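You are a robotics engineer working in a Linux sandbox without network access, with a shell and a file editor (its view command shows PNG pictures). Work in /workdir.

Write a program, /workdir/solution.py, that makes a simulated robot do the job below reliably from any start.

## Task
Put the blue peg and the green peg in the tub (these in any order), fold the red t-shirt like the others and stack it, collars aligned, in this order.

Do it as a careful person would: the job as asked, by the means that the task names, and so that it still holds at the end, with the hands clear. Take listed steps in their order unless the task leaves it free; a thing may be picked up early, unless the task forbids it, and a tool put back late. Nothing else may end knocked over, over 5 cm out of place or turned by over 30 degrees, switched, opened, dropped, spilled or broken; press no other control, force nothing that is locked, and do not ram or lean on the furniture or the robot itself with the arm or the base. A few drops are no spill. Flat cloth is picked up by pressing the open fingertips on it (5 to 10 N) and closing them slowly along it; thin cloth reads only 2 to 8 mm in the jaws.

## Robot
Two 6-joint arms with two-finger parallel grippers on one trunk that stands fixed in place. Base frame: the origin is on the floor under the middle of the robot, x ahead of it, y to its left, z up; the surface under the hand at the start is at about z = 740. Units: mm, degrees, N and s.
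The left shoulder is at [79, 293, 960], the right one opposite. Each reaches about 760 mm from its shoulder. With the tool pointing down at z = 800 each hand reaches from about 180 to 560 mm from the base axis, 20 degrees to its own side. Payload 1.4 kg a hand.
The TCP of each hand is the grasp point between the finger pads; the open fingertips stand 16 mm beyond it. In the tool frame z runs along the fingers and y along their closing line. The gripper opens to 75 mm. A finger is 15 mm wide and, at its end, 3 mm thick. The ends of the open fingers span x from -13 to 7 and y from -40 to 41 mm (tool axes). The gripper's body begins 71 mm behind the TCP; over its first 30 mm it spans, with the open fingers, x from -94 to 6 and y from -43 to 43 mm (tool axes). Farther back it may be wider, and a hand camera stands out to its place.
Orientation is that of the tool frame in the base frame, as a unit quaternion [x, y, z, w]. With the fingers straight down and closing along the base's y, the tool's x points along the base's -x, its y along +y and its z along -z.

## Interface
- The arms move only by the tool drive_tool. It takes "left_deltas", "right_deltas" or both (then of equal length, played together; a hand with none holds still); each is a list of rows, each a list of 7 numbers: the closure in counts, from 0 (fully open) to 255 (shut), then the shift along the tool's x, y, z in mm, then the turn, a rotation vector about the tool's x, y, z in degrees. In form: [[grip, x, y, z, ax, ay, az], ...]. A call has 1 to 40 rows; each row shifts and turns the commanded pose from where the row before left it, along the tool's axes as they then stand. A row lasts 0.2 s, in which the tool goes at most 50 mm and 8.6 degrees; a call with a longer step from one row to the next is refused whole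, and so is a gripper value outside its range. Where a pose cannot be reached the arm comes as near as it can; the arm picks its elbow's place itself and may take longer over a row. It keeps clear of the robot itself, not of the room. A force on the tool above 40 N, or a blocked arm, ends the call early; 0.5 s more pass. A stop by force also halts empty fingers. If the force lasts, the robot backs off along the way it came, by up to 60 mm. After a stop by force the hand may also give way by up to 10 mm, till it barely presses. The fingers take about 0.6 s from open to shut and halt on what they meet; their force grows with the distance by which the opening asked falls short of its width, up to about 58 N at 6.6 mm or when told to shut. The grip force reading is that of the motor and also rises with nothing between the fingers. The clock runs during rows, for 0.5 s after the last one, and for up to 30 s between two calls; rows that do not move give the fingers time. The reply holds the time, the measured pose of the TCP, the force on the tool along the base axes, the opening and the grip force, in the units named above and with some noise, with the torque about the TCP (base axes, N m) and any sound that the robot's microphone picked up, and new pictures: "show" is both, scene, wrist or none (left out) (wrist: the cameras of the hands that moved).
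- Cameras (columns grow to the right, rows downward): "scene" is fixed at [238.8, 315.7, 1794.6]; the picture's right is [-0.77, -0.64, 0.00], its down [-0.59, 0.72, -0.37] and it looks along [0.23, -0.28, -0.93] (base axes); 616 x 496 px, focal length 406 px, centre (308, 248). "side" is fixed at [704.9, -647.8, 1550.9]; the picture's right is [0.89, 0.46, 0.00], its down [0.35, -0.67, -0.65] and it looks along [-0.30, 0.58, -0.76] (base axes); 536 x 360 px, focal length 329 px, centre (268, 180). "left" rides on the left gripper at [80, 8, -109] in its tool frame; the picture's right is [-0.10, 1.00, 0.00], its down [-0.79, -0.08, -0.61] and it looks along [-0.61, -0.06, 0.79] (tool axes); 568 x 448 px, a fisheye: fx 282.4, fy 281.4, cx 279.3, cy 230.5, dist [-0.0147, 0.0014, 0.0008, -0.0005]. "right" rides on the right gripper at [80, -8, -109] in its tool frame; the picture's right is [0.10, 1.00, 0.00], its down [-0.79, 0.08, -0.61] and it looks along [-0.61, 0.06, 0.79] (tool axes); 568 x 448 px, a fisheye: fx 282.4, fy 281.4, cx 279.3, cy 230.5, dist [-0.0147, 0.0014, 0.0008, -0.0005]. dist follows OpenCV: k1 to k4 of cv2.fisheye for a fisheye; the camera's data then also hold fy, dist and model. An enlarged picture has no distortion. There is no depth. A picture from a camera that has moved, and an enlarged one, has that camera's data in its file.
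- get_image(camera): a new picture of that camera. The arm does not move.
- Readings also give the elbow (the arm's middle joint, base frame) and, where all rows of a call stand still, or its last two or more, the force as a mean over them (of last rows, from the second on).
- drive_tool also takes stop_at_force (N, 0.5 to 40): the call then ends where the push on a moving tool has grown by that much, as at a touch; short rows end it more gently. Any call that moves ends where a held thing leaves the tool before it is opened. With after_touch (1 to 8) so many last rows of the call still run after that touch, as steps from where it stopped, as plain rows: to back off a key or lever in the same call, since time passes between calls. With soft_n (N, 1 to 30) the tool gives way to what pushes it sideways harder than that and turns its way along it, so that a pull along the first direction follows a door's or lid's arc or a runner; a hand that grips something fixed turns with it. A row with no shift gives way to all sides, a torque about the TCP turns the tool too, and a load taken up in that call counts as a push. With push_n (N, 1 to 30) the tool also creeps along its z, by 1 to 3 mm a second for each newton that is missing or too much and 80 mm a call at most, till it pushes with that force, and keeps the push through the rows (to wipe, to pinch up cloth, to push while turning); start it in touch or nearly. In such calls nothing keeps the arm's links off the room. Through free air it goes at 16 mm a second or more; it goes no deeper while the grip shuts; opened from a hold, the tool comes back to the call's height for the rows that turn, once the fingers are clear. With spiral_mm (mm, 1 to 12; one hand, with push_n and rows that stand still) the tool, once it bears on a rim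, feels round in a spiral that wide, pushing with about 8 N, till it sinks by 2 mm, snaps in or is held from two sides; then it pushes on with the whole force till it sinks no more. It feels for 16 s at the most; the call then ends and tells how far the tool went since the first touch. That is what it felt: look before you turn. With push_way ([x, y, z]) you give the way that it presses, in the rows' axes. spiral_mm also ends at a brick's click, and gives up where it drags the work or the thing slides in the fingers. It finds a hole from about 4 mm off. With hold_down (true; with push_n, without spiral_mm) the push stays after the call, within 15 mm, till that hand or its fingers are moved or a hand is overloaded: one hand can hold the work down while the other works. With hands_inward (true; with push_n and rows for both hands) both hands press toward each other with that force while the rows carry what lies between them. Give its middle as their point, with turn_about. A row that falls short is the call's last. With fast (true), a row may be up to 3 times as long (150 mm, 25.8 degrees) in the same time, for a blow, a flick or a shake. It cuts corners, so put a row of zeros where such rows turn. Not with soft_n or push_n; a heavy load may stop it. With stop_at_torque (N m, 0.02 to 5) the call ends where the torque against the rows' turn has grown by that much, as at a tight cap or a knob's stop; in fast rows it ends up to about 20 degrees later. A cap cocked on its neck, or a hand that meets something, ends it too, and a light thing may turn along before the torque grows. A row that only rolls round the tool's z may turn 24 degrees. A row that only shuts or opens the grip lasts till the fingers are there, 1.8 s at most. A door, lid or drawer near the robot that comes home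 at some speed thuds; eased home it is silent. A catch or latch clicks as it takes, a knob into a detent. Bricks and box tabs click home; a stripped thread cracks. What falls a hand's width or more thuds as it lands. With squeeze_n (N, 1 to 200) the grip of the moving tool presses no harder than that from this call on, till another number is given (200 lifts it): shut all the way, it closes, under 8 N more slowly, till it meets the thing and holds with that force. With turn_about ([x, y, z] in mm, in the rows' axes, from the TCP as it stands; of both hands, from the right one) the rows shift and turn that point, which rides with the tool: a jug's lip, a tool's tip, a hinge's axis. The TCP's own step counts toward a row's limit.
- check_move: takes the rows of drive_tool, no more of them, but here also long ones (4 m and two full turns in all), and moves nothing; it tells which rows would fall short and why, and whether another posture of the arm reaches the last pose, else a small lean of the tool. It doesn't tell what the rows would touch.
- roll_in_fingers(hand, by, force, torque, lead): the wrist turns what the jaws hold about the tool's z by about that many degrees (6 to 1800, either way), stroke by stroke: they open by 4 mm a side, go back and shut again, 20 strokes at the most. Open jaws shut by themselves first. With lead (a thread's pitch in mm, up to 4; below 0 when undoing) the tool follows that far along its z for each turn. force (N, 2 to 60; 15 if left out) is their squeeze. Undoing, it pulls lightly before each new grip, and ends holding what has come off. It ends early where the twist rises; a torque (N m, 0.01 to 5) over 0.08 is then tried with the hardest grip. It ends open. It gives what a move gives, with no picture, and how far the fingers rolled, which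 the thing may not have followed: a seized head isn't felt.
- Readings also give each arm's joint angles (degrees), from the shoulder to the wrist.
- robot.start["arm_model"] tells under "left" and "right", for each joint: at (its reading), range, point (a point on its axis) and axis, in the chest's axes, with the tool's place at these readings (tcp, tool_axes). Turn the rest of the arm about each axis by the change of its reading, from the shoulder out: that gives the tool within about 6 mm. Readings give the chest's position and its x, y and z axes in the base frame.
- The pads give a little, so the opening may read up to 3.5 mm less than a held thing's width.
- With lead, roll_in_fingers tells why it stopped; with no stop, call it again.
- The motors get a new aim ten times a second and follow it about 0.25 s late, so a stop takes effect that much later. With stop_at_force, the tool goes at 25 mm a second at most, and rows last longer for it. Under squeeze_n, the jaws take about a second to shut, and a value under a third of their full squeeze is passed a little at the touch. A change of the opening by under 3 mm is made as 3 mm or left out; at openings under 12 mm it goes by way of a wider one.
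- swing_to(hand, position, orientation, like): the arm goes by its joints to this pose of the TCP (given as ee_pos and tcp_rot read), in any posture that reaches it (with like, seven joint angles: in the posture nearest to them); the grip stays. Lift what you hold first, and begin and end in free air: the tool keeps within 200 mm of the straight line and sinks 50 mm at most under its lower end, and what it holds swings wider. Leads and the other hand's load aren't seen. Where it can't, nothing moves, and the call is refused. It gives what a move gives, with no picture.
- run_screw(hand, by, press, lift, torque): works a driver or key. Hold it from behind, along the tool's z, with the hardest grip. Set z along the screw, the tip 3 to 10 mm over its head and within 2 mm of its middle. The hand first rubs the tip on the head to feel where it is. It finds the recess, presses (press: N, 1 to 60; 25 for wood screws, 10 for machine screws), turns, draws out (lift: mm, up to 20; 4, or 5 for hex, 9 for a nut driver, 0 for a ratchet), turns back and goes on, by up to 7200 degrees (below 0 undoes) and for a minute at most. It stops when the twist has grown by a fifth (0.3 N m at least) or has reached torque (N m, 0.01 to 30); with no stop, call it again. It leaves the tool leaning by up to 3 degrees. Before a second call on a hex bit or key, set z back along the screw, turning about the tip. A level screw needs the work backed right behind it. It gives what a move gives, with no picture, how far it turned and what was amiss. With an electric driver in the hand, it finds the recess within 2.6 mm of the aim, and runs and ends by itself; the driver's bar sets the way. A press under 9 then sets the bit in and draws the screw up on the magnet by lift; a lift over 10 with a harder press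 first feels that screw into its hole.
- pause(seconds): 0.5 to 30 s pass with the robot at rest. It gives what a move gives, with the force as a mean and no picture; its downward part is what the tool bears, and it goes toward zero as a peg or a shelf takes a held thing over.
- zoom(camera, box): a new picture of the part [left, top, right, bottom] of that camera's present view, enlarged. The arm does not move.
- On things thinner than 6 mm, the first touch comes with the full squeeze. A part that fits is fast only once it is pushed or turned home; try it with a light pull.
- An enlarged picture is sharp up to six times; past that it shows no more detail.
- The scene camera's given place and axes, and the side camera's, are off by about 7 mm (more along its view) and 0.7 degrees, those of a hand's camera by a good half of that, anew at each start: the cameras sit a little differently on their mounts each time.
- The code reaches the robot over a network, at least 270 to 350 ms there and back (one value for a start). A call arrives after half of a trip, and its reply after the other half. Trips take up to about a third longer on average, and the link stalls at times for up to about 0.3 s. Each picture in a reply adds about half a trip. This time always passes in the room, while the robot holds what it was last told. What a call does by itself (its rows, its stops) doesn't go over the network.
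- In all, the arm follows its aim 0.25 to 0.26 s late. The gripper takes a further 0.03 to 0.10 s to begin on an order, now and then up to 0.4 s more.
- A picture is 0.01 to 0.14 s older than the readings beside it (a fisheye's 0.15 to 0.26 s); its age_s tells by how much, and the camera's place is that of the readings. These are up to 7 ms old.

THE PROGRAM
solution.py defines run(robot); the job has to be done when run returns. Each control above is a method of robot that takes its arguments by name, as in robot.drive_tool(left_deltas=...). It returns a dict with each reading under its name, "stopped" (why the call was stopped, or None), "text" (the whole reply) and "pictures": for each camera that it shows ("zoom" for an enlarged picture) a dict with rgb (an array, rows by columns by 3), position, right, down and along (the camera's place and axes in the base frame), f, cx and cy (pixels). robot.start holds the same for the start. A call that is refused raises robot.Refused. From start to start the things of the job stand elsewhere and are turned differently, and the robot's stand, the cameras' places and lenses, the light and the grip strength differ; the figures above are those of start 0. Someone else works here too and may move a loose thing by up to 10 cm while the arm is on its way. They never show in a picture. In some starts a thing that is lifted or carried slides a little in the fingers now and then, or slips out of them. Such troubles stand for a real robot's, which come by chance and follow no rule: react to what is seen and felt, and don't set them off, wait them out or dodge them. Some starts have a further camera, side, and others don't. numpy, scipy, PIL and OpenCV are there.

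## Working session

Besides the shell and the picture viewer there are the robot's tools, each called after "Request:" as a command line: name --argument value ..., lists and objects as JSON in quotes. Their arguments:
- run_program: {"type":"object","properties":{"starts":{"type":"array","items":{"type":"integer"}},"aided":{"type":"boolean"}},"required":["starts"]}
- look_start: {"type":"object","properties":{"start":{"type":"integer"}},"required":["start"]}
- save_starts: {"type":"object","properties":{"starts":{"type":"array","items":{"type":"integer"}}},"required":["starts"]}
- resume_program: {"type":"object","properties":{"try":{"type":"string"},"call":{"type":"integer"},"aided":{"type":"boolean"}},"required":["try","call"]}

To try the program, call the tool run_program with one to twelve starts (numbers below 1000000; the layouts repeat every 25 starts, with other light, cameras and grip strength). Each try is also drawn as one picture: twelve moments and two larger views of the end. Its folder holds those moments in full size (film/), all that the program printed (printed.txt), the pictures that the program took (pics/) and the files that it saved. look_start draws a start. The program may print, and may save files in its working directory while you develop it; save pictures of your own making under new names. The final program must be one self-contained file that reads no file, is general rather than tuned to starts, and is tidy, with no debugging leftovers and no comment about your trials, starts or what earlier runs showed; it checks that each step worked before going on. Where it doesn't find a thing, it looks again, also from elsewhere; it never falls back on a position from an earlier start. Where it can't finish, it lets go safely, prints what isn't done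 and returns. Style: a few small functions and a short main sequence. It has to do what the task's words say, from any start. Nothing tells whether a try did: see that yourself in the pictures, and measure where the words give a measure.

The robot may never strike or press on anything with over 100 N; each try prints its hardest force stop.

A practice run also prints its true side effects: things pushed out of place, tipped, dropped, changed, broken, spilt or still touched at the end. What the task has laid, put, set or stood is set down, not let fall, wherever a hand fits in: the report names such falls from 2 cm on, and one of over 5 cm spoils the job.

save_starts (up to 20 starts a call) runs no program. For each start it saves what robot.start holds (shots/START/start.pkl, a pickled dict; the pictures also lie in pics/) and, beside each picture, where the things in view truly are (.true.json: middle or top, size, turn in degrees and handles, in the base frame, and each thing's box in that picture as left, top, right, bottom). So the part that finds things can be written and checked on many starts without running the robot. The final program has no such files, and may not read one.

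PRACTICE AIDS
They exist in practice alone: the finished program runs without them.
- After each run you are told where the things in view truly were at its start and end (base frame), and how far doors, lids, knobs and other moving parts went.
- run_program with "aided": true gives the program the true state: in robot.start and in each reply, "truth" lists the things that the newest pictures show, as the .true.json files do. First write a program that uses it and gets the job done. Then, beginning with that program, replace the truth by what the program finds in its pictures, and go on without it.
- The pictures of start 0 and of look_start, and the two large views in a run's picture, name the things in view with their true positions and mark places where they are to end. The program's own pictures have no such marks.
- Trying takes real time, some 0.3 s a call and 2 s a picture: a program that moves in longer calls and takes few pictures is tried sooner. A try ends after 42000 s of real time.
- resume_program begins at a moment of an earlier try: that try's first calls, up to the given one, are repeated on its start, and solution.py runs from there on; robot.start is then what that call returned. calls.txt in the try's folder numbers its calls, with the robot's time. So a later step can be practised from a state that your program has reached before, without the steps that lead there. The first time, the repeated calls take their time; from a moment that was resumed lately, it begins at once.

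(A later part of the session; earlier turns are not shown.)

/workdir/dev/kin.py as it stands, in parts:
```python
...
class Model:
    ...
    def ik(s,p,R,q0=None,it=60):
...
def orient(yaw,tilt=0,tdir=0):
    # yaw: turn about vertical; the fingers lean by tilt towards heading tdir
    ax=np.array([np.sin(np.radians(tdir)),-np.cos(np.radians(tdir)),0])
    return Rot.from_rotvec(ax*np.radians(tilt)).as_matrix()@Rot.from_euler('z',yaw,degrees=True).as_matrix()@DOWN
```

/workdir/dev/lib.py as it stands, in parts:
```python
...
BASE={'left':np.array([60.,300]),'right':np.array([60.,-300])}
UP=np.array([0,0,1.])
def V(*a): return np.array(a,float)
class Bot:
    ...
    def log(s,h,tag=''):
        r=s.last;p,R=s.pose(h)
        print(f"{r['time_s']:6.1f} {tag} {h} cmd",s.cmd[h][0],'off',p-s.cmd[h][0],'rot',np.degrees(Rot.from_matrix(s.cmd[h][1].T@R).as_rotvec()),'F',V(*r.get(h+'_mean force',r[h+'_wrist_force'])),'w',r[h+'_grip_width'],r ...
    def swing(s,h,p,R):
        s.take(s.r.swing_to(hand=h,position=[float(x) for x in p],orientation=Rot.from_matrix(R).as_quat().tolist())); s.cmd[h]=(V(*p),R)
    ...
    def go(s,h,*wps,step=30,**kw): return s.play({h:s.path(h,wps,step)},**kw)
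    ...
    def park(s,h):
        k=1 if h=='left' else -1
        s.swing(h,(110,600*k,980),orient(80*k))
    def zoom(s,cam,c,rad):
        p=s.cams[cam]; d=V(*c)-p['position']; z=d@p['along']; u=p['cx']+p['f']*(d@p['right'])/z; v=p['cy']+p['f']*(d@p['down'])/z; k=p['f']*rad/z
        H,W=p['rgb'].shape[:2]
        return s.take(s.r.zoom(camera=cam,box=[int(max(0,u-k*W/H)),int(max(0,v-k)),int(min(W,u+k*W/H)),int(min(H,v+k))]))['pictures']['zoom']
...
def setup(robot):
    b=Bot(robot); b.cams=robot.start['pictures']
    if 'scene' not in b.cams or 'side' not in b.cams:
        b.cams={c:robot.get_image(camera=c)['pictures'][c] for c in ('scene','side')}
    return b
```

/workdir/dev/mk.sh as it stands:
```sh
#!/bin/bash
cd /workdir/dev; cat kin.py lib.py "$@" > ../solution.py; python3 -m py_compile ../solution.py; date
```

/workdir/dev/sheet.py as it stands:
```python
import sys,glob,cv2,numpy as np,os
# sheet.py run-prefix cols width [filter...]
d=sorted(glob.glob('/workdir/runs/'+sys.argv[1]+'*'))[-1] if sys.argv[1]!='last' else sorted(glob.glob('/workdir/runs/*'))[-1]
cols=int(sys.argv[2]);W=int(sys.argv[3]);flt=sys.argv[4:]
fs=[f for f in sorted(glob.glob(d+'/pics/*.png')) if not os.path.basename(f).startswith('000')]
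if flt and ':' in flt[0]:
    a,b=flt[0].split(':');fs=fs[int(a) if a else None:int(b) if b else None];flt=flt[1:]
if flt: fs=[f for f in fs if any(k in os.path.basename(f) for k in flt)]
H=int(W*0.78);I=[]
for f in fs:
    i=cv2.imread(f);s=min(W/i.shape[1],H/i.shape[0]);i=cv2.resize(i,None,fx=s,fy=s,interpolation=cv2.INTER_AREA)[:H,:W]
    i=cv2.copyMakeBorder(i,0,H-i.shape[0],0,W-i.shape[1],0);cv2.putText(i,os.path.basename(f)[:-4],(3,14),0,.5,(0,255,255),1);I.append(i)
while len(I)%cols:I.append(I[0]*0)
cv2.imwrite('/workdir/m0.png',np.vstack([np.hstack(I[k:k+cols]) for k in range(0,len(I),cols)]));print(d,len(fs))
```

Request:
run_program --starts '[0]' --aided true

```text
start 0: the program ran to its end; ended at 42 s after 25 calls; force stops 1, the hardest at 40 N; side effects: none; picture: runs/003_start0/film.png
truly, at the start (base frame, mm): blue peg middle [430.0, 394.0, 747.0], turned -41.0 degrees; peg tub top [601.0, -387.0, 744.0], turned -83.0 degrees; green peg middle [560.0, 404.0, 747.0], turned -52.0 degrees; red t-shirt middle [444.0, 15.0, 742.0], its own corners (two of the hem, then the upper outer ends) [[677.0, 179.0, 742.0], [674.0, -154.0, 742.0], [326.0, -236.0, 743.0], [332.0, 269.0, 743.0]], the middle of its top edge [241.0, 17.0, 742.0], 100% lying open; folded yellow t-shirt middle [339.0, -402.0, 771.0], turned -86.0 degrees; folded blue t-shirt middle [352.0, -407.0, 750.0], turned -89.0 degrees; tub middle [601.0, -387.0, 765.0], turned -83.0 degrees
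truly, at the end (base frame, mm): blue peg middle [430.0, 394.0, 747.0], turned -41.0 degrees; peg tub top [601.0, -387.0, 744.0], turned -83.0 degrees; green peg middle [560.0, 404.0, 747.0], turned -52.0 degrees; red t-shirt middle [454.0, 21.0, 745.0], its own corners (two of the hem, then the upper outer ends) [[596.0, 178.0, 743.0], [676.0, -109.0, 748.0], [343.0, -212.0, 743.0], [433.0, 219.0, 741.0]], the middle of its top edge [258.0, 40.0, 742.0], 82% lying open; white test lead middle [312.0, -664.0, 743.0]; red test lead middle [312.0, -766.0, 743.0]; folded yellow t-shirt middle [339.0, -402.0, 771.0], turned -86.0 degrees; folded blue t-shirt middle [352.0, -407.0, 750.0], turned -89.0 degrees; white test plug middle [430.0, -640.0, 746.0], turned -90.0 degrees; white test plug middle [430.0, -688.0, 746.0], turned -90.0 degrees; red test plug middle [430.0, -742.0, 746.0], turned -90.0 degrees; red test plug middle [430.0, -790.0, 746.0], turned -90.0 degrees
   4.4  left cmd [480. 150. 800.] off [-1.5 -1.7  6.7] rot [-0.5 -1.   0.1] F [-7.1  3.  -0.5] w 75.0 0.1 
   5.4  left cmd [480. 150. 780.] off [ 1.5 -2.5 15.5] rot [-0.3 -1.   0.1] F [-0.6 -0.2  2.1] w 75.0 0.1 
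   7.0  left cmd [480. 150. 776.] off [ 2.  -2.6 15.9] rot [-0.3 -1.3  0.1] F [-0.7 -0.4  2. ] w 75.0 0.0 
   8.4  left cmd [480. 150. 772.] off [ 2.3 -2.5 15.3] rot [-0.3 -1.3  0.1] F [-1.  -0.1  2.3] w 75.0 0.0 
   9.8  left cmd [480. 150. 768.] off [ 3.9 -2.9 15.3] rot [-0.3 -1.5  0. ] F [ 0.  -0.3  2.5] w 75.0 0.0 
  11.2  left cmd [480. 150. 764.] off [ 3.7 -3.2 16.6] rot [-0.3 -1.5  0. ] F [-0.6 -0.2  2.5] w 75.0 0.0 
  12.6  left cmd [480. 150. 760.] off [ 3.6 -2.7 16.8] rot [-0.3 -1.5  0. ] F [ 0.1 -0.7  2.2] w 75.0 0.0 
  14.1  left cmd [480. 150. 756.] off [ 3.8 -2.9 16.1] rot [-0.3 -1.5  0. ] F [0.  0.1 2.6] w 75.0 0.1 
  15.5  left cmd [480. 150. 752.] off [ 3.  -2.2 14.8] rot [-0.3 -1.3  0. ] F [-1.1 -0.5  2. ] w 75.0 0.0 
  16.9  left cmd [480. 150. 748.] off [ 3.9 -2.6 15.9] rot [-0.3 -1.3  0. ] F [-0.9 -0.2  2.2] w 75.0 0.0 
  18.4  left cmd [480. 150. 744.] off [ 4.6 -2.5 17. ] rot [-0.2 -1.6  0. ] F [-0.4 -0.3  2.4] w 75.0 0.0 
  19.8  left cmd [480. 150. 740.] off [ 4.6 -2.4 18.1] rot [-0.2 -1.5  0. ] F [-0.4 -0.5  2.4] w 75.0 0.1 
  28.6 shut left cmd [480. 150. 740.] off [ 3.8 -4.1 17.2] rot [ 0.6 -1.3 -0.1] F [ 0.2 -1.1  5.1] w 7.0 14.7 
  31.2  left cmd [480. 150. 800.] off [ -6.5  -0.7 -22.4] rot [-0.2  1.3 -0.1] F [ 0.1 -0.2 -2.9] w 6.9 15.6 
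  35.2  left cmd [480.  20. 770.] off [37.6  6.7 44.1] rot [ 5.3 -9.3  0.6] F [-9.6  6.2 -1.1] w 6.9 15.5 
STOP stopped in row 1 (left hand): the force on the tool passed its limit at 40 N (the readings are from after the stop); the commanded pose is now the measured one
{'name': 'red t-shirt', 'centre': [454.0, 21.0, 745.0], 'corners': [[596.0, 178.0, 743.0], [248.0, 96.0, 742.0], [353.0, -219.0, 743.0], [676.0, -109.0, 748.0]], 'top_z': 776.0, 'own_corners': [[596.0, 178.0, 743.0], [676.0, -109.0, 748.0], [343.0, -212.0, 743.0], [433.0, 219.0, 741.0]], 'lies_open': 0.82, 'neck': [258.0, 40.0, 742.0]}
```

```bash
cd /workdir; cat $(ls -d runs/* | tail -1)/printed.txt | cut -c1-250; python3 dev/sheet.py last 3 500
```

```text
   4.4  left cmd [480. 150. 800.] off [-1.5 -1.7  6.7] rot [-0.5 -1.   0.1] F [-7.1  3.  -0.5] w 75.0 0.1 
   5.4  left cmd [480. 150. 780.] off [ 1.5 -2.5 15.5] rot [-0.3 -1.   0.1] F [-0.6 -0.2  2.1] w 75.0 0.1 
   7.0  left cmd [480. 150. 776.] off [ 2.  -2.6 15.9] rot [-0.3 -1.3  0.1] F [-0.7 -0.4  2. ] w 75.0 0.0 
   8.4  left cmd [480. 150. 772.] off [ 2.3 -2.5 15.3] rot [-0.3 -1.3  0.1] F [-1.  -0.1  2.3] w 75.0 0.0 
   9.8  left cmd [480. 150. 768.] off [ 3.9 -2.9 15.3] rot [-0.3 -1.5  0. ] F [ 0.  -0.3  2.5] w 75.0 0.0 
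  11.2  left cmd [480. 150. 764.] off [ 3.7 -3.2 16.6] rot [-0.3 -1.5  0. ] F [-0.6 -0.2  2.5] w 75.0 0.0 
  12.6  left cmd [480. 150. 760.] off [ 3.6 -2.7 16.8] rot [-0.3 -1.5  0. ] F [ 0.1 -0.7  2.2] w 75.0 0.0 
  14.1  left cmd [480. 150. 756.] off [ 3.8 -2.9 16.1] rot [-0.3 -1.5  0. ] F [0.  0.1 2.6] w 75.0 0.1 
  15.5  left cmd [480. 150. 752.] off [ 3.  -2.2 14.8] rot [-0.3 -1.3  0. ] F [-1.1 -0.5  2. ] w 75.0 0.0 
  16.9  left cmd [480. 150. 748.] off [ 3.9 -2.6 15.9] rot [-0.3 -1.3  0. ] F [-0.9 -0.2  2.2] w 75.0 0.0 
  18.4  left cmd [480. 150. 744.] off [ 4.6 -2.5 17. ] rot [-0.2 -1.6  0. ] F [-0.4 -0.3  2.4] w 75.0 0.0 
  19.8  left cmd [480. 150. 740.] off [ 4.6 -2.4 18.1] rot [-0.2 -1.5  0. ] F [-0.4 -0.5  2.4] w 75.0 0.1 
  28.6 shut left cmd [480. 150. 740.] off [ 3.8 -4.1 17.2] rot [ 0.6 -1.3 -0.1] F [ 0.2 -1.1  5.1] w 7.0 14.7 
  31.2  left cmd [480. 150. 800.] off [ -6.5  -0.7 -22.4] rot [-0.2  1.3 -0.1] F [ 0.1 -0.2 -2.9] w 6.9 15.6 
  35.2  left cmd [480.  20. 770.] off [37.6  6.7 44.1] rot [ 5.3 -9.3  0.6] F [-9.6  6.2 -1.1] w 6.9 15.5 
STOP stopped in row 1 (left hand): the force on the tool passed its limit at 40 N (the readings are from after the stop); the commanded pose is now the measured one
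{'name': 'red t-shirt', 'centre': [454.0, 21.0, 745.0], 'corners': [[596.0, 178.0, 743.0], [248.0, 96.0, 742.0], [353.0, -219.0, 743.0], [676.0, -109.0, 748.0]], 'top_z': 776.0, 'own_corners': [[596.0, 178.0, 743.0], [676.0, -109.0, 748.0], [343.0, -
/workdir/runs/003_start0 9
```

View /workdir/m0.png

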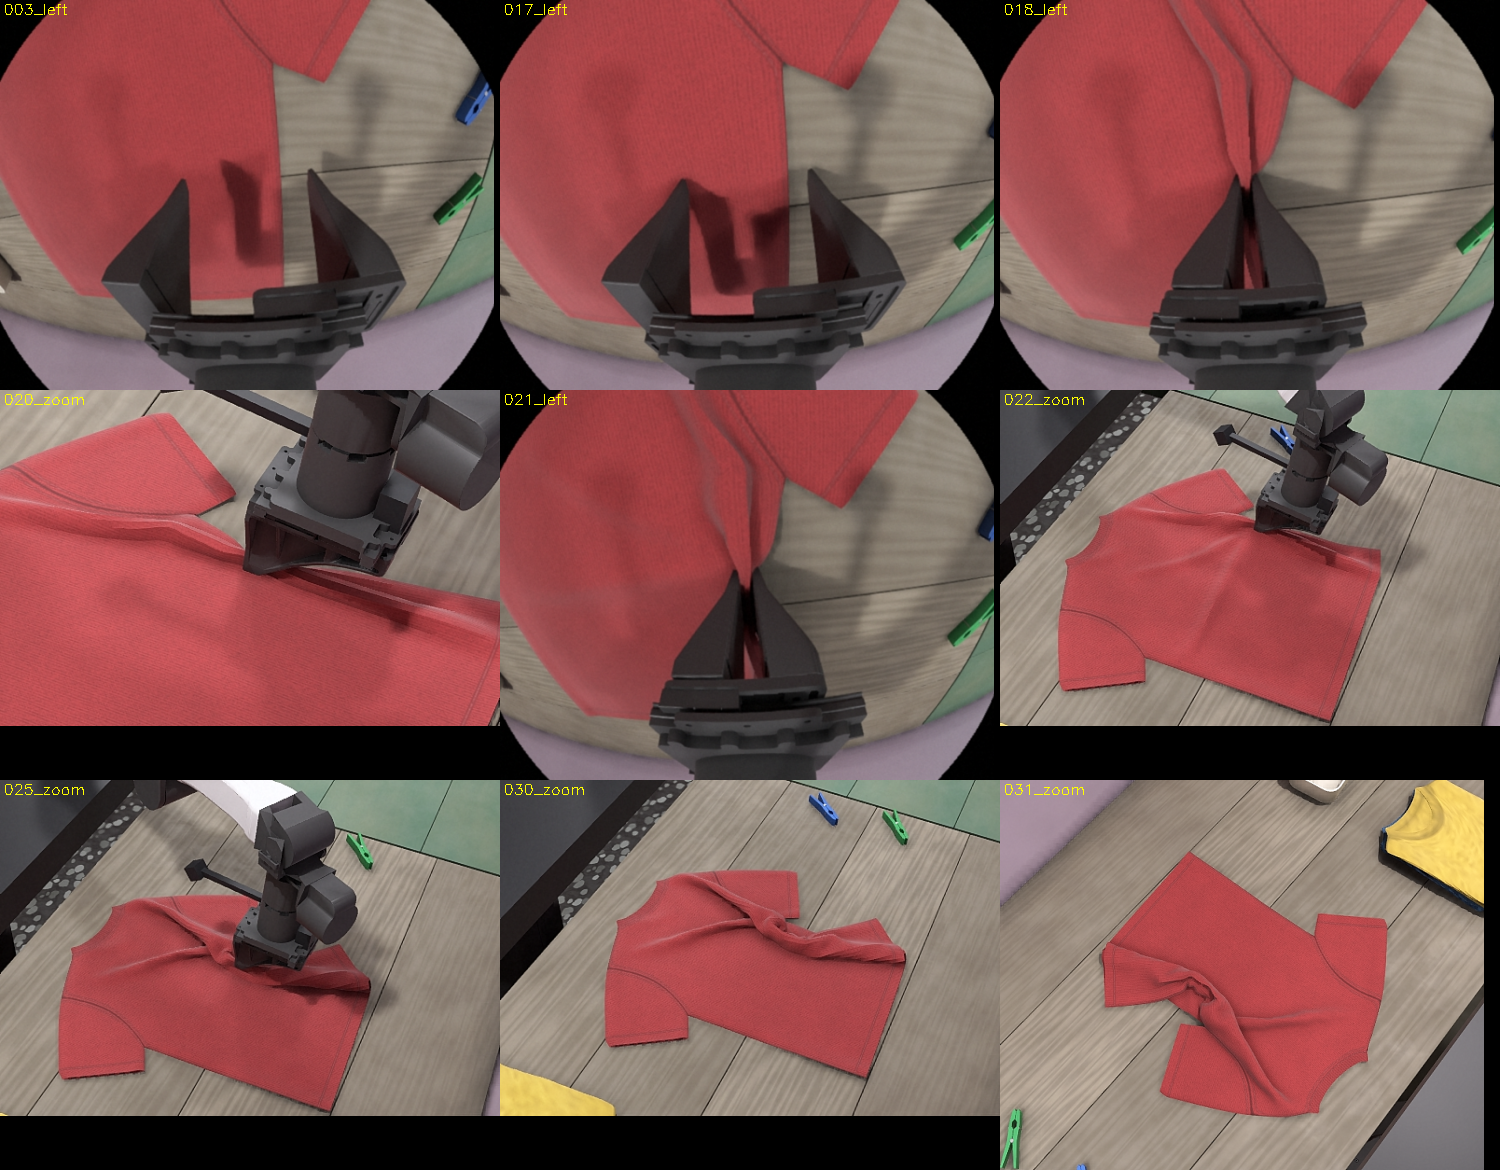

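```bash
cd /workdir/dev; which gcc g++ cc clang; python3 -c "import numba" ; cat > e3.py <<'E'
import time,pickle
def run(robot):
    b=setup(robot); rec=[]; t0=time.time()
    M={h:Model(robot.start['arm_model'][h],np.array(robot.start['chest position'])) for h in BASE}
    def note(h,tag):
        r=dict(b.last); r.pop('truth',None); rec.append((h,tag,b.cmd[h],r)); print(round(time.time()-t0,1),end=' '); b.log(h,tag)
    b.park('left'); b.park('right')
    shots=[robot.get_image(camera='scene')['pictures']['scene'],b.zoom('scene',(450,0,740),330),robot.get_image(camera='side')['pictures']['side']]
    truth=b.truth
    print('pics',time.time()-t0)
    for h,k in (('left',1),('right',-1)):
        b.swing(h,(400,380*k,930),orient(10*k)); note(h,'swing')
        poses=[((420,380,850),40,0),((590,150,790),0,32),((580,40,790),0,36),((330,-200,790),-60,30),((330,20,790),-40,10),((250,90,790),-80,0),((420,60,790),0,0),((420,200,790),40,0)]
        for p,yaw,tilt in poses:
            P=V(p[0],p[1]*k,p[2]); R=orient(yaw*k,tilt,yaw*k)
            if h=='right' and p[1]>300: P[2]=880
            q,e=M[h].ik(P+UP*40,R); 
            if e>1 or np.degrees(q[2])<20: print('skip',P,e,np.degrees(q)); continue
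            b.go(h,(P+UP*40,R),step=45); note(h,'over')
            b.go(h,(P,R),step=20,show='wrist'); note(h,'down')
            b.go(h,(P+UP*40,R),step=20); note(h,'up')
        b.go(h,((380,250*k,930),orient(0)),step=45); note(h,'away')
        b.park(h); note(h,'park')
    pickle.dump(dict(rec=rec,shots=shots,truth=truth,start=robot.start),open('cal.pkl','wb'))
E
./mk.sh e3.py
```

```text
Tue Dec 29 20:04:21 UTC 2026which: no gcc in (/usr/local/sbin:/usr/local/bin:/usr/sbin:/usr/bin:/sbin:/bin)
which: no g++ in (/usr/local/sbin:/usr/local/bin:/usr/sbin:/usr/bin:/sbin:/bin)
which: no cc in (/usr/local/sbin:/usr/local/bin:/usr/sbin:/usr/bin:/sbin:/bin)
which: no clang in (/usr/local/sbin:/usr/local/bin:/usr/sbin:/usr/bin:/sbin:/bin)
Traceback (most recent call last):
  File "<string>", line 1, in <module>
    import numba
ModuleNotFoundError: No module named 'numba'
```

Request:
run_program --starts '[0,2,12]' --aided true

```text
start 0: the program ran to its end; ended at 94 s after 59 calls; force stops 0; side effects: none; picture: runs/004_start0/film.png
truly, at the start (base frame, mm): blue peg middle [430.0, 394.0, 747.0], turned -41.0 degrees; peg tub top [601.0, -387.0, 744.0], turned -83.0 degrees; green peg middle [560.0, 404.0, 747.0], turned -52.0 degrees; red t-shirt middle [444.0, 15.0, 742.0], its own corners (two of the hem, then the upper outer ends) [[677.0, 179.0, 742.0], [674.0, -154.0, 742.0], [326.0, -236.0, 743.0], [332.0, 269.0, 743.0]], the middle of its top edge [241.0, 17.0, 742.0], 100% lying open; folded yellow t-shirt middle [339.0, -402.0, 771.0], turned -86.0 degrees; folded blue t-shirt middle [352.0, -407.0, 750.0], turned -89.0 degrees; tub middle [601.0, -387.0, 765.0], turned -83.0 degrees
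truly, at the end (base frame, mm): blue peg middle [430.0, 394.0, 747.0], turned -41.0 degrees; peg tub top [601.0, -387.0, 744.0], turned -83.0 degrees; green peg middle [560.0, 404.0, 747.0], turned -52.0 degrees; red t-shirt middle [444.0, 15.0, 742.0], its own corners (two of the hem, then the upper outer ends) [[677.0, 179.0, 742.0], [674.0, -154.0, 742.0], [326.0, -236.0, 743.0], [332.0, 269.0, 743.0]], the middle of its top edge [241.0, 17.0, 742.0], 100% lying open; white test lead middle [312.0, -664.0, 743.0]; red test lead middle [312.0, -766.0, 743.0]; folded yellow t-shirt middle [339.0, -402.0, 771.0], turned -86.0 degrees; folded blue t-shirt middle [352.0, -407.0, 750.0], turned -89.0 degrees; black key stem middle [370.0, 795.0, 764.0], turned -90.0 degrees; white test plug middle [430.0, -640.0, 746.0], turned -90.0 degrees; white test plug middle [430.0, -688.0, 746.0], turned -90.0 degrees; black key stem middle [370.0, 830.0, 764.0], turned -90.0 degrees; red test plug middle [430.0, -742.0, 746.0], turned -90.0 degrees; brass contact rail middle [435.0, 777.0, 755.0], turned -90.0 degrees; black key stem middle [370.0, 865.0, 764.0], turned -90.0 degrees; red test plug middle [430.0, -790.0, 746.0], turned -90.0 degrees
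  0.6  2.3] w 75.0 0.1 
127.2   61.0 up right cmd [ 590. -150.  830.] off [ -7.5   3.  -24.8] rot [-0.4  2.   0.2] F [-2.   0.1 -2.9] w 75.0 0.0 
130.2   62.5 over right cmd [580. -40. 830.] off [ 1.2  8.  13.3] rot [-2.9 -1.4 -1. ] F [-7.9 -4.3 -0.7] w 75.0 0.0 
133.2   63.7 down right cmd [580. -40. 790.] off [-3.   4.  15.8] rot [-1.2  0.3 -1. ] F [1.4 0.7 1.5] w 75.0 0.1 
135.6   65.1 up right cmd [580. -40. 830.] off [ -7.1   1.3 -20.4] rot [-0.7  1.6 -1.3] F [-2.3 -1.7 -2.8] w 75.0 0.0 
140.3   67.8 over right cmd [330. 200. 830.] off [ 0.1  4.  10.6] rot [ 0.9 -2.   1.1] F [-3.7 -7.4 -0.9] w 75.0 0.0 
144.1   69.0 down right cmd [330. 200. 790.] off [-0.8  2.  15. ] rot [ 1.1 -0.4  0.7] F [0.  1.1 1.5] w 75.0 0.1 
147.0   70.4 up right cmd [330. 200. 830.] off [ -1.4   0.  -16.2] rot [1.  0.5 0.6] F [-1.7 -2.2 -1.8] w 75.0 0.1 
150.0   72.2 over right cmd [330. -20. 830.] off [ 6.4  2.7 -9. ] rot [ 0.5  0.1 -0.9] F [ 3.6  3.6 -1.3] w 75.0 0.1 
153.4   73.4 down right cmd [330. -20. 790.] off [ 3.8  0.1 13.6] rot [ 0.5 -0.6 -0.6] F [0.4 0.2 2.2] w 75.0 0.0 
156.4   74.8 up right cmd [330. -20. 830.] off [ -2.2  -6.  -16.8] rot [ 0.6  1.7 -0.6] F [ 0.6 -0.2 -3.1] w 75.0 0.0 
160.5   76.8 over right cmd [250. -90. 830.] off [ 4.6  2.  -3.3] rot [0.5 0.3 2.3] F [ 3.5  3.4 -0.7] w 75.0 0.0 
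164.1   78.0 down right cmd [250. -90. 790.] off [ 2.3 -2.   7.7] rot [0.4 0.5 1.1] F [ 0.4 -1.2  1.5] w 75.0 0.1 
166.7   79.4 up right cmd [250. -90. 830.] off [ 0.1 -3.7 -8.9] rot [0.2 0.8 1. ] F [ 1.1  0.2 -2.2] w 75.0 0.0 
173.9   82.5 over right cmd [420. -60. 830.] off [2.1 0.  5.3] rot [-0.3 -1.9 -2.2] F [-6.8 -4.2 -0.4] w 75.0 0.0 
177.6   83.8 down right cmd [420. -60. 790.] off [-0.4 -0.4 11.9] rot [ 0.5 -0.6 -1.1] F [ 0.5 -0.2  0.3] w 75.0 0.0 
180.5   85.1 up right cmd [420. -60. 830.] off [ -4.5  -2.6 -18. ] rot [ 1.3  0.7 -1. ] F [-1.1  0.6 -2.7] w 75.0 0.2 
184.7   87.3 over right cmd [ 420. -200.  830.] off [-5.8 -1.7 -9.8] rot [ 2.2  0.9 -1.1] F [ 6.3  0.3 -0.1] w 75.0 0.1 
187.8   88.6 down right cmd [ 420. -200.  790.] off [ 0.  -0.9 10.5] rot [-0.1 -0.8 -0.8] F [ 0.2 -0.2  1.4] w 75.0 0.0 
190.3   89.9 up right cmd [ 420. -200.  830.] off [ -9.   -2.2 -18.9] rot [ 1.7  0.6 -0.8] F [-0.9 -0.5 -3.4] w 75.0 0.0 
194.9   92.2 away right cmd [ 380. -250.  930.] off [ -2.2   0.3 -11. ] rot [1.  1.6 0.3] F [ 1.1  0.2 -1.6] w 75.0 0.0 
199.0   94.2 park right cmd [ 110. -600.  980.] off [ 0.5 -6.7 -6.5] rot [ 0.5 -0.4  0.8] F [ 0.3 -3.7  0. ] w 75.0 0.0

start 2: the program ran to its end; ended at 97 s after 59 calls; force stops 0; side effects: none; picture: runs/004_start2/film.png
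truly, at the start (base frame, mm): blue peg middle [598.0, 302.0, 747.0], turned 85.0 degrees; peg tub top [533.0, -441.0, 744.0], turned -75.0 degrees; green peg middle [237.0, 354.0, 747.0], turned -130.0 degrees; red t-shirt middle [393.0, -10.0, 742.0], its own corners (two of the hem, then the upper outer ends) [[602.0, 184.0, 742.0], [643.0, -146.0, 742.0], [310.0, -274.0, 743.0], [248.0, 226.0, 743.0]], the middle of its top edge [192.0, -35.0, 742.0], 100% lying open; folded yellow t-shirt middle [298.0, -392.0, 771.0], turned -87.0 degrees; folded blue t-shirt middle [310.0, -398.0, 750.0], turned -89.0 degrees; black key stem middle [320.0, 795.0, 764.0], turned -90.0 degrees; brass contact rail middle [385.0, 777.0, 755.0], turned -90.0 degrees; black key stem middle [320.0, 830.0, 764.0], turned -90.0 degrees; black key stem middle [320.0, 865.0, 764.0], turned -90.0 degrees; tub middle [533.0, -441.0, 765.0], turned -75.0 degrees
truly, at the end (base frame, mm): blue peg middle [598.0, 302.0, 747.0], turned 85.0 degrees; peg tub top [533.0, -441.0, 744.0], turned -75.0 degrees; green peg middle [237.0, 354.0, 747.0], turned -130.0 degrees; red t-shirt middle [393.0, -10.0, 742.0], its own corners (two of the hem, then the upper outer ends) [[602.0, 184.0, 742.0], [643.0, -146.0, 742.0], [310.0, -274.0, 743.0], [248.0, 226.0, 743.0]], the middle of its top edge [192.0, -35.0, 742.0], 100% lying open; white test lead middle [262.0, -664.0, 743.0]; red test lead middle [262.0, -766.0, 743.0]; folded yellow t-shirt middle [298.0, -392.0, 771.0], turned -87.0 degrees; white test plug middle [380.0, -640.0, 746.0], turned -90.0 degrees; folded blue t-shirt middle [310.0, -398.0, 750.0], turned -89.0 degrees; black key stem middle [320.0, 795.0, 764.0], turned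 -90.0 degrees; white test plug middle [380.0, -688.0, 746.0], turned -90.0 degrees; black key stem middle [320.0, 830.0, 764.0], turned -90.0 degrees; red test plug middle [380.0, -742.0, 746.0], turned -90.0 degrees; black key stem middle [320.0, 865.0, 764.0], turned -90.0 degrees; red test plug middle [380.0, -790.0, 746.0], turned -90.0 degrees; brass contact rail middle [385.0, 777.0, 755.0], turned -90.0 degrees
4] w 75.0 0.0 
128.6   63.0 up right cmd [ 590. -150.  830.] off [ -5.8   1.5 -21.7] rot [-0.5  1.7  0.5] F [-0.6 -0.6 -2.6] w 75.0 0.0 
131.3   64.4 over right cmd [580. -40. 830.] off [ 2.3  8.5 15.6] rot [-2.8 -1.6 -0.7] F [-8.3 -5.2  0. ] w 75.0 0.1 
134.5   65.7 down right cmd [580. -40. 790.] off [-2.1  4.1 14.7] rot [-1.   0.3 -0.8] F [-0.7  0.6  0.9] w 75.0 0.0 
137.3   67.1 up right cmd [580. -40. 830.] off [ -3.8   2.7 -18.4] rot [-0.4  1.2 -0.9] F [-1.2  0.  -1. ] w 75.0 0.1 
142.1   69.9 over right cmd [330. 200. 830.] off [ 4.6  4.1 14.4] rot [ 0.9 -3.   1.3] F [-4.7 -7.7  0.1] w 75.0 0.0 
145.8   71.1 down right cmd [330. 200. 790.] off [ 0.4 -0.3 15.4] rot [ 0.8 -0.5  0.7] F [0.2 0.1 1.6] w 75.0 0.0 
148.4   72.6 up right cmd [330. 200. 830.] off [ -1.2  -4.2 -18.3] rot [0.9 1.  0.6] F [-0.3 -2.4 -2.5] w 75.0 0.1 
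152.0   74.7 over right cmd [330. -20. 830.] off [ 3.9  4.5 -9.2] rot [ 0.5  0.2 -1. ] F [ 4.   3.7 -2. ] w 75.0 0.1 
155.6   75.9 down right cmd [330. -20. 790.] off [ 2.2  2.4 13.8] rot [ 0.4 -0.7 -0.3] F [-0.8  0.4  1.7] w 75.0 0.0 
158.8   77.4 up right cmd [330. -20. 830.] off [ -3.4  -4.4 -17.5] rot [ 0.7  1.5 -0.5] F [ 1.   0.4 -2.5] w 75.0 0.1 
162.8   79.4 over right cmd [250. -90. 830.] off [ 3.3  0.6 -6.4] rot [0.5 0.6 2.3] F [ 2.6  3.1 -1.7] w 75.0 0.1 
167.5   80.8 down right cmd [250. -90. 790.] off [ 1.1 -1.7  7.7] rot [0.5 0.4 1.2] F [ 0.2 -0.4  1.6] w 75.0 0.2 
170.1   82.2 up right cmd [250. -90. 830.] off [  1.7  -2.4 -10.2] rot [0.4 0.6 1.2] F [ 1.5  1.1 -2.2] w 75.0 0.1 
175.9   85.4 over right cmd [420. -60. 830.] off [4.1 0.5 7.2] rot [-0.3 -2.2 -1.9] F [-6.4 -3.5 -0.3] w 75.0 0.1 
179.3   86.8 down right cmd [420. -60. 790.] off [-0.1  0.1 13.2] rot [ 0.5 -0.6 -1. ] F [-1.7  0.2  1.4] w 75.0 0.1 
182.3   88.2 up right cmd [420. -60. 830.] off [ -3.3  -2.5 -16.7] rot [ 1.3  0.7 -0.9] F [-0.8 -0.4 -2.2] w 75.0 0.0 
186.9   90.3 over right cmd [ 420. -200.  830.] off [-6.4 -2.5 -9. ] rot [ 2.4  0.9 -1.5] F [ 4.9  0.2 -1.4] w 75.0 0.0 
190.1   91.6 down right cmd [ 420. -200.  790.] off [ 1.7 -0.7 11.7] rot [-0.  -1.1 -0.6] F [-0.6 -0.6  1.3] w 75.0 0.2 
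192.8   93.1 up right cmd [ 420. -200.  830.] off [ -6.   -2.3 -17.4] rot [ 1.7  0.4 -0.6] F [ 0.3  1.  -2.7] w 75.0 0.2 
196.6   95.1 away right cmd [ 380. -250.  930.] off [ -0.4   1.8 -13.2] rot [0.8 0.9 1.8] F [-1.1  0.4 -2.1] w 75.0 0.0 
200.3   97.2 park right cmd [ 110. -600.  980.] off [ -1.5  -1.3 -13.1] rot [1.2 1.7 0.7] F [ 0.3  0.6 -2.9] w 75.0 0.0

start 12: the program ran to its end; ended at 98 s after 59 calls; force stops 0; side effects: none; picture: runs/004_start12/film.png
truly, at the start (base frame, mm): blue peg middle [476.0, 258.0, 747.0], turned -121.0 degrees; peg tub top [635.0, -388.0, 744.0], turned -109.0 degrees; green peg middle [372.0, 262.0, 747.0], turned 29.0 degrees; red t-shirt middle [386.0, -73.0, 742.0], its own corners (two of the hem, then the upper outer ends) [[616.0, 95.0, 742.0], [619.0, -237.0, 742.0], [273.0, -326.0, 743.0], [269.0, 178.0, 743.0]], the middle of its top edge [183.0, -75.0, 742.0], 100% lying open; brass contact rail middle [385.0, 727.0, 755.0], turned -90.0 degrees; black key stem middle [320.0, 745.0, 764.0], turned -90.0 degrees; black key stem middle [320.0, 780.0, 764.0], turned -90.0 degrees; black key stem middle [320.0, 815.0, 764.0], turned -90.0 degrees; black key stem middle [320.0, 850.0, 764.0], turned -90.0 degrees; folded yellow t-shirt middle [290.0, -488.0, 771.0], turned -67.0 degrees; folded blue t-shirt middle [302.0, -491.0, 750.0], turned -70.0 degrees
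truly, at the end (base frame, mm): blue peg middle [476.0, 258.0, 747.0], turned -121.0 degrees; peg tub top [635.0, -388.0, 744.0], turned -109.0 degrees; green peg middle [372.0, 262.0, 747.0], turned 29.0 degrees; red t-shirt middle [386.0, -73.0, 742.0], its own corners (two of the hem, then the upper outer ends) [[616.0, 95.0, 742.0], [619.0, -237.0, 742.0], [273.0, -326.0, 743.0], [269.0, 178.0, 743.0]], the middle of its top edge [183.0, -75.0, 742.0], 100% lying open; folded yellow t-shirt middle [290.0, -488.0, 771.0], turned -67.0 degrees; white test lead middle [262.0, -714.0, 743.0]; folded blue t-shirt middle [302.0, -491.0, 750.0], turned -70.0 degrees; black key stem middle [320.0, 745.0, 764.0], turned -90.0 degrees; black key stem middle [320.0, 780.0, 764.0], turned -90.0 degrees; red test lead middle [262.0, -816.0, 743.0]; white test plug middle [380.0, -690.0, 746.0], turned -90.0 degrees; black key stem middle [320.0, 815.0, 764.0], turned -90.0 degrees; brass contact rail middle [385.0, 727.0, 755.0], turned -90.0 degrees; white test plug middle [380.0, -738.0, 746.0], turned -90.0 degrees; black key stem middle [320.0, 850.0, 764.0], turned -90.0 degrees; red test plug middle [380.0, -792.0, 746.0], turned -90.0 degrees
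 [ 1.8 -0.6  2.1] w 75.0 0.1 
130.9   63.0 up right cmd [ 590. -150.  830.] off [ -6.    1.3 -19.5] rot [-0.5  1.4  0.5] F [-1.8 -0.3 -2.3] w 75.0 0.1 
133.7   64.5 over right cmd [580. -40. 830.] off [ 0.8  8.1 10.1] rot [-2.7 -1.2 -0.9] F [-8.4 -4.9 -0.2] w 75.0 0.0 
136.8   65.8 down right cmd [580. -40. 790.] off [-2.1  4.7 15. ] rot [-1.   0.3 -0.8] F [0.  0.  1.1] w 75.0 0.0 
139.7   67.3 up right cmd [580. -40. 830.] off [ -6.9   1.2 -21.4] rot [-0.3  1.8 -1.3] F [-1.3 -0.7 -2.7] w 75.0 0.0 
144.6   70.0 over right cmd [330. 200. 830.] off [ 1.7  0.9 13.5] rot [ 0.6 -2.6  1.3] F [-3.9 -8.2 -0.3] w 75.0 0.0 
149.2   71.2 down right cmd [330. 200. 790.] off [-1.5 -2.9 11.8] rot [0.6 0.5 0.7] F [-1.8 -1.8  1. ] w 75.0 0.1 
152.3   72.7 up right cmd [330. 200. 830.] off [ -0.3  -2.  -16.9] rot [0.6 0.8 0.7] F [-0.9 -3.  -2. ] w 75.0 0.1 
155.9   74.6 over right cmd [330. -20. 830.] off [ 4.2  2.6 -9.9] rot [ 0.6  0.1 -0.9] F [ 4.1  3.5 -1.6] w 75.0 0.2 
159.7   75.8 down right cmd [330. -20. 790.] off [ 3.2  0.7 14. ] rot [ 0.5 -0.5 -0.7] F [1.4 1.1 1.9] w 75.0 0.0 
162.4   77.3 up right cmd [330. -20. 830.] off [ -3.4  -6.2 -17.1] rot [ 0.6  1.7 -0.8] F [ 0.8 -0.1 -2.9] w 75.0 0.1 
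167.4   79.5 over right cmd [250. -90. 830.] off [ 3.8  2.7 -4.4] rot [0.5 0.3 2.3] F [ 3.   2.4 -0.9] w 75.0 0.1 
171.2   80.7 down right cmd [250. -90. 790.] off [-0.2 -2.5  8. ] rot [0.5 0.4 1.2] F [0.5 0.  1.5] w 75.0 0.1 
173.8   82.2 up right cmd [250. -90. 830.] off [-1.3 -5.2 -9.2] rot [0.4 0.6 1.1] F [ 0.7  0.4 -1.5] w 75.0 0.0 
179.6   85.5 over right cmd [420. -60. 830.] off [ 4.3 -0.6  7.6] rot [-0.6 -2.3 -2.1] F [-6.4 -4.1 -0.6] w 75.0 0.2 
183.7   86.8 down right cmd [420. -60. 790.] off [ 1.6 -0.6 13.6] rot [ 0.2 -0.8 -0.9] F [ 0.9 -0.1  0.9] w 75.0 0.2 
186.4   88.3 up right cmd [420. -60. 830.] off [ -0.3  -2.4 -14.8] rot [ 1.   0.2 -0.8] F [-1.6 -2.2 -1.5] w 75.0 0.0 
191.1   90.3 over right cmd [ 420. -200.  830.] off [-4.7 -4.4 -8.2] rot [ 2.5  1.1 -1.6] F [7.1 1.1 0.2] w 75.0 0.0 
194.8   91.6 down right cmd [ 420. -200.  790.] off [ 1.6 -2.6 11. ] rot [ 0.2 -0.8 -0.6] F [0.7 0.3 2.1] w 75.0 0.0 
197.3   93.1 up right cmd [ 420. -200.  830.] off [ -6.7  -3.8 -16.8] rot [ 1.8  0.5 -0.6] F [-0.3  0.2 -2.7] w 75.0 0.0 
201.5   95.2 away right cmd [ 380. -250.  930.] off [ -0.5   0.8 -13.3] rot [0.9 0.9 2.1] F [-0.3  0.5 -2.8] w 75.0 0.1 
205.0   97.4 park right cmd [ 110. -600.  980.] off [ -1.3  -1.1 -12.7] rot [0.7 1.4 1. ] F [ 0.1 -1.3 -2.3] w 75.0 0.0
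```

```bash
cd /workdir; ls runs; cat $(ls -d runs/* | tail -1)/printed.txt | cut -c1-150 | head -40;  for d in $(ls -d runs/* | tail -3); do tail -1 $d/printed.txt; ls -la --time-style=full-iso $d/printed.txt; done
```

```text
002_start0
003_start0
004_start0
004_start12
004_start2
pics 11.358956336975098
15.2    7.2 swing left cmd [400. 380. 930.] off [-9.2 -4.7  3.4] rot [0.6 1.3 0.9] F [-5.7 -2.  -1.7] w 75.0 0.2 
18.6    9.0 over left cmd [420. 380. 890.] off [-0.7 -3.2 12.4] rot [ 0.8 -0.5  2.6] F [-0.1 -0.5  2. ] w 75.0 0.0 
22.5   10.4 down left cmd [420. 380. 850.] off [-1.8 -4.5 11.7] rot [0.4 0.5 1.3] F [ 0.5 -0.3  2.3] w 75.0 0.0 
24.8   11.8 up left cmd [420. 380. 890.] off [  0.9  -3.5 -13.7] rot [0.3 0.8 1.2] F [-0.5 -0.8 -2.4] w 75.0 0.1 
29.0   14.4 over left cmd [590. 150. 830.] off [-13.9  -0.5   2. ] rot [ 1.   2.5 -1.5] F [-6.9  1.5 -0.2] w 75.0 0.1 
31.8   15.6 down left cmd [590. 150. 790.] off [-0.9 -3.8 14. ] rot [ 1.3  0.2 -1. ] F [1.1 0.2 2. ] w 75.0 0.0 
34.4   17.0 up left cmd [590. 150. 830.] off [ -6.   -1.5 -25.1] rot [ 0.8  1.7 -0.7] F [-0.8  0.3 -3.3] w 75.0 0.1 
37.3   18.5 over left cmd [580.  40. 830.] off [ 2.4 -8.8 12.9] rot [ 2.9 -1.3  0.9] F [-8.5  4.6 -0.9] w 75.0 0.1 
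40.5   19.8 down left cmd [580.  40. 790.] off [-3.2 -4.  14.9] rot [1.4 0.5 1. ] F [ 0.4 -0.2  1.8] w 75.0 0.0 
42.9   21.2 up left cmd [580.  40. 830.] off [ -4.5  -2.8 -21.1] rot [1.  1.4 1.2] F [-1.7  1.2 -2.2] w 75.0 0.0 
47.7   23.9 over left cmd [ 330. -200.  830.] off [ 5.1 -4.8 12.7] rot [-1.3 -2.9 -1.6] F [-5.4  7.7 -0.9] w 75.0 0.1 
50.4   25.1 down left cmd [ 330. -200.  790.] off [ 0.9  0.4 16.6] rot [-1.2 -0.1 -0.9] F [ 0.6 -1.4  1.6] w 75.0 0.2 
53.1   26.5 up left cmd [ 330. -200.  830.] off [ -0.7   3.8 -20.5] rot [-1.2  1.1 -0.8] F [-1.6  2.2 -3.1] w 75.0 0.0 
57.5   28.5 over left cmd [330.  20. 830.] off [ 5.9 -3.8 -7.9] rot [-1.  -0.5  1.1] F [ 4.  -3.1 -1.6] w 75.0 0.0 
61.0   29.8 down left cmd [330.  20. 790.] off [ 1.9  1.3 13.5] rot [-1.  -0.5  0.9] F [0.2 0.  2.5] w 75.0 0.1 
64.0   31.2 up left cmd [330.  20. 830.] off [ -2.2   5.8 -17.1] rot [-1.2  1.2  1. ] F [ 0.   0.3 -2. ] w 75.0 0.0 
68.3   33.3 over left cmd [250.  90. 830.] off [ 5.8 -2.6 -4.8] rot [-1.   0.1 -2.6] F [ 3.4 -2.9 -1.9] w 75.0 0.0 
71.8   34.6 down left cmd [250.  90. 790.] off [1.5 3.7 8.4] rot [-0.6  0.8 -1.1] F [ 0.1 -0.5  1.8] w 75.0 0.1 
74.1   36.0 up left cmd [250.  90. 830.] off [ 1.9  3.7 -9.6] rot [-0.7  0.4 -1. ] F [ 1.   0.2 -1.9] w 75.0 0.0 
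80.4   39.3 over left cmd [420.  60. 830.] off [2.5 0.8 5.6] rot [ 0.3 -2.3  2.2] F [-6.6  4.3 -1. ] w 75.0 0.0 
84.0   40.7 down left cmd [420.  60. 790.] off [-0.6  1.6 13.4] rot [-0.6 -0.6  1.1] F [-0.1 -0.1  2.5] w 75.0 0.0 
86.4   42.1 up left cmd [420.  60. 830.] off [ -3.1   3.7 -18.1] rot [-1.3  0.5  1.1] F [-1.4  0.8 -1.8] w 75.0 0.1 
90.0   44.2 over left cmd [420. 200. 830.] off [-5.8  3.8 -8.6] rot [-2.7  0.8  1.6] F [ 6.3 -1.  -0.4] w 75.0 0.0 
93.3   45.5 down left cmd [420. 200. 790.] off [-0.9  2.9 11.3] rot [-0.6 -0.8  0.8] F [0.1 0.2 1.1] w 75.0 0.1 
96.5   47.0 up left cmd [420. 200. 830.] off [ -6.4   3.9 -17.3] rot [-1.8  0.2  1. ] F [-0.1  0.9 -2. ] w 75.0 0.0 
99.7   49.0 away left cmd [380. 250. 930.] off [ -0.1  -1.8 -13.3] rot [-1.   0.6 -2.1] F [-1.6 -1.5 -1.9] w 75.0 0.0 
102.8   51.1 park left cmd [110. 600. 980.] off [ -1.8   1.4 -13.9] rot [-1.2  1.2 -1. ] F [-0.9 -1.3 -3.1] w 75.0 0.0 
107.2   53.0 swing right cmd [ 400. -380.  930.] off [-6.1  5.1  4.2] rot [-0.3  0.4  0.4] F [-5.2  1.1 -2.3] w 75.0 0.0 
110.9   54.9 over right cmd [ 420. -380.  920.] off [-8.3  4.9  4.2] rot [ 0.1  0.8 -2.4] F [-5.4  2.  -0.6] w 75.0 0.0 
114.7   56.3 down right cmd [ 420. -380.  880.] off [-2.1  3.6 10.9] rot [-0.2  0.2 -1.1] F [0.1 0.3 1.5] w 75.0 0.1 
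118.1   57.7 up right cmd [ 420. -380.  920.] off [ 2.9  2.4 -7.7] rot [-0.4 -0.2 -1.1] F [-1.8  2.1 -1.8] w 75.0 0.0 
122.9   60.2 over right cmd [ 590. -150.  830.] off [-12.    1.4   3.6] rot [-0.9  2.1  1.1] F [-6.7 -1.9 -0.3] w 75.0 0.2 
126.0   61.5 down right cmd [ 590. -150.  790.] off [-1.   2.9 14.4] rot [-1.   0.1  0.8] F [0.2 0.4 1.4] w 75.0 0.0 
128.6   63.0 up right cmd [ 590. -150.  830.] off [ -5.8   1.5 -21.7] rot [-0.5  1.7  0.5] F [-0.6 -0.6 -2.6] w 75.0 0.0 
131.3   64.4 over right cmd [580. -40. 830.] off [ 2.3  8.5 15.6] rot [-2.8 -1.6 -0.7] F [-8.3 -5.2  0. ] w 75.0 0.1 
134.5   65.7 down right cmd [580. -40. 790.] off [-2.1  4.1 14.7] rot [-1.   0.3 -0.8] F [-0.7  0.6  0.9] w 75.0 0.0 
137.3   67.1 up right cmd [580. -40. 830.] off [ -3.8   2.7 -18.4] rot [-0.4  1.2 -0.9] F [-1.2  0.  -1. ] w 75.0 0.1 
142.1   69.9 over right cmd [330. 200. 830.] off [ 4.6  4.1 14.4] rot [ 0.9 -3.   1.3] F [-4.7 -7.7  0.1] w 75.0 0.0 
145.8   71.1 down right cmd [330. 200. 790.] off [ 0.4 -0.3 15.4] rot [ 0.8 -0.5  0.7] F [0.2 0.1 1.6] w 75.0 0.0 
199.0   94.2 park right cmd [ 110. -600.  980.] off [ 0.5 -6.7 -6.5] rot [ 0.5 -0.4  0.8] F [ 0.3 -3.7  0. ] w 75.0 0.0 
-rw-r--r-- 1 agent agent 6358 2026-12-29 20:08:10.115065729 +0000 runs/004_start0/printed.txt
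205.0   97.4 park right cmd [ 110. -600.  980.] off [ -1.3  -1.1 -12.7] rot [0.7 1.4 1. ] F [ 0.1 -1.3 -2.3] w 75.0 0.0 
-rw-r--r-- 1 agent agent 6367 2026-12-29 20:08:14.275065928 +0000 runs/004_start12/printed.txt
200.3   97.2 park right cmd [ 110. -600.  980.] off [ -1.5  -1.3 -13.1] rot [1.2 1.7 0.7] F [ 0.3  0.6 -2.9] w 75.0 0.0 
-rw-r--r-- 1 agent agent 6358 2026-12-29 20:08:09.827065715 +0000 runs/004_start2/printed.txt
```

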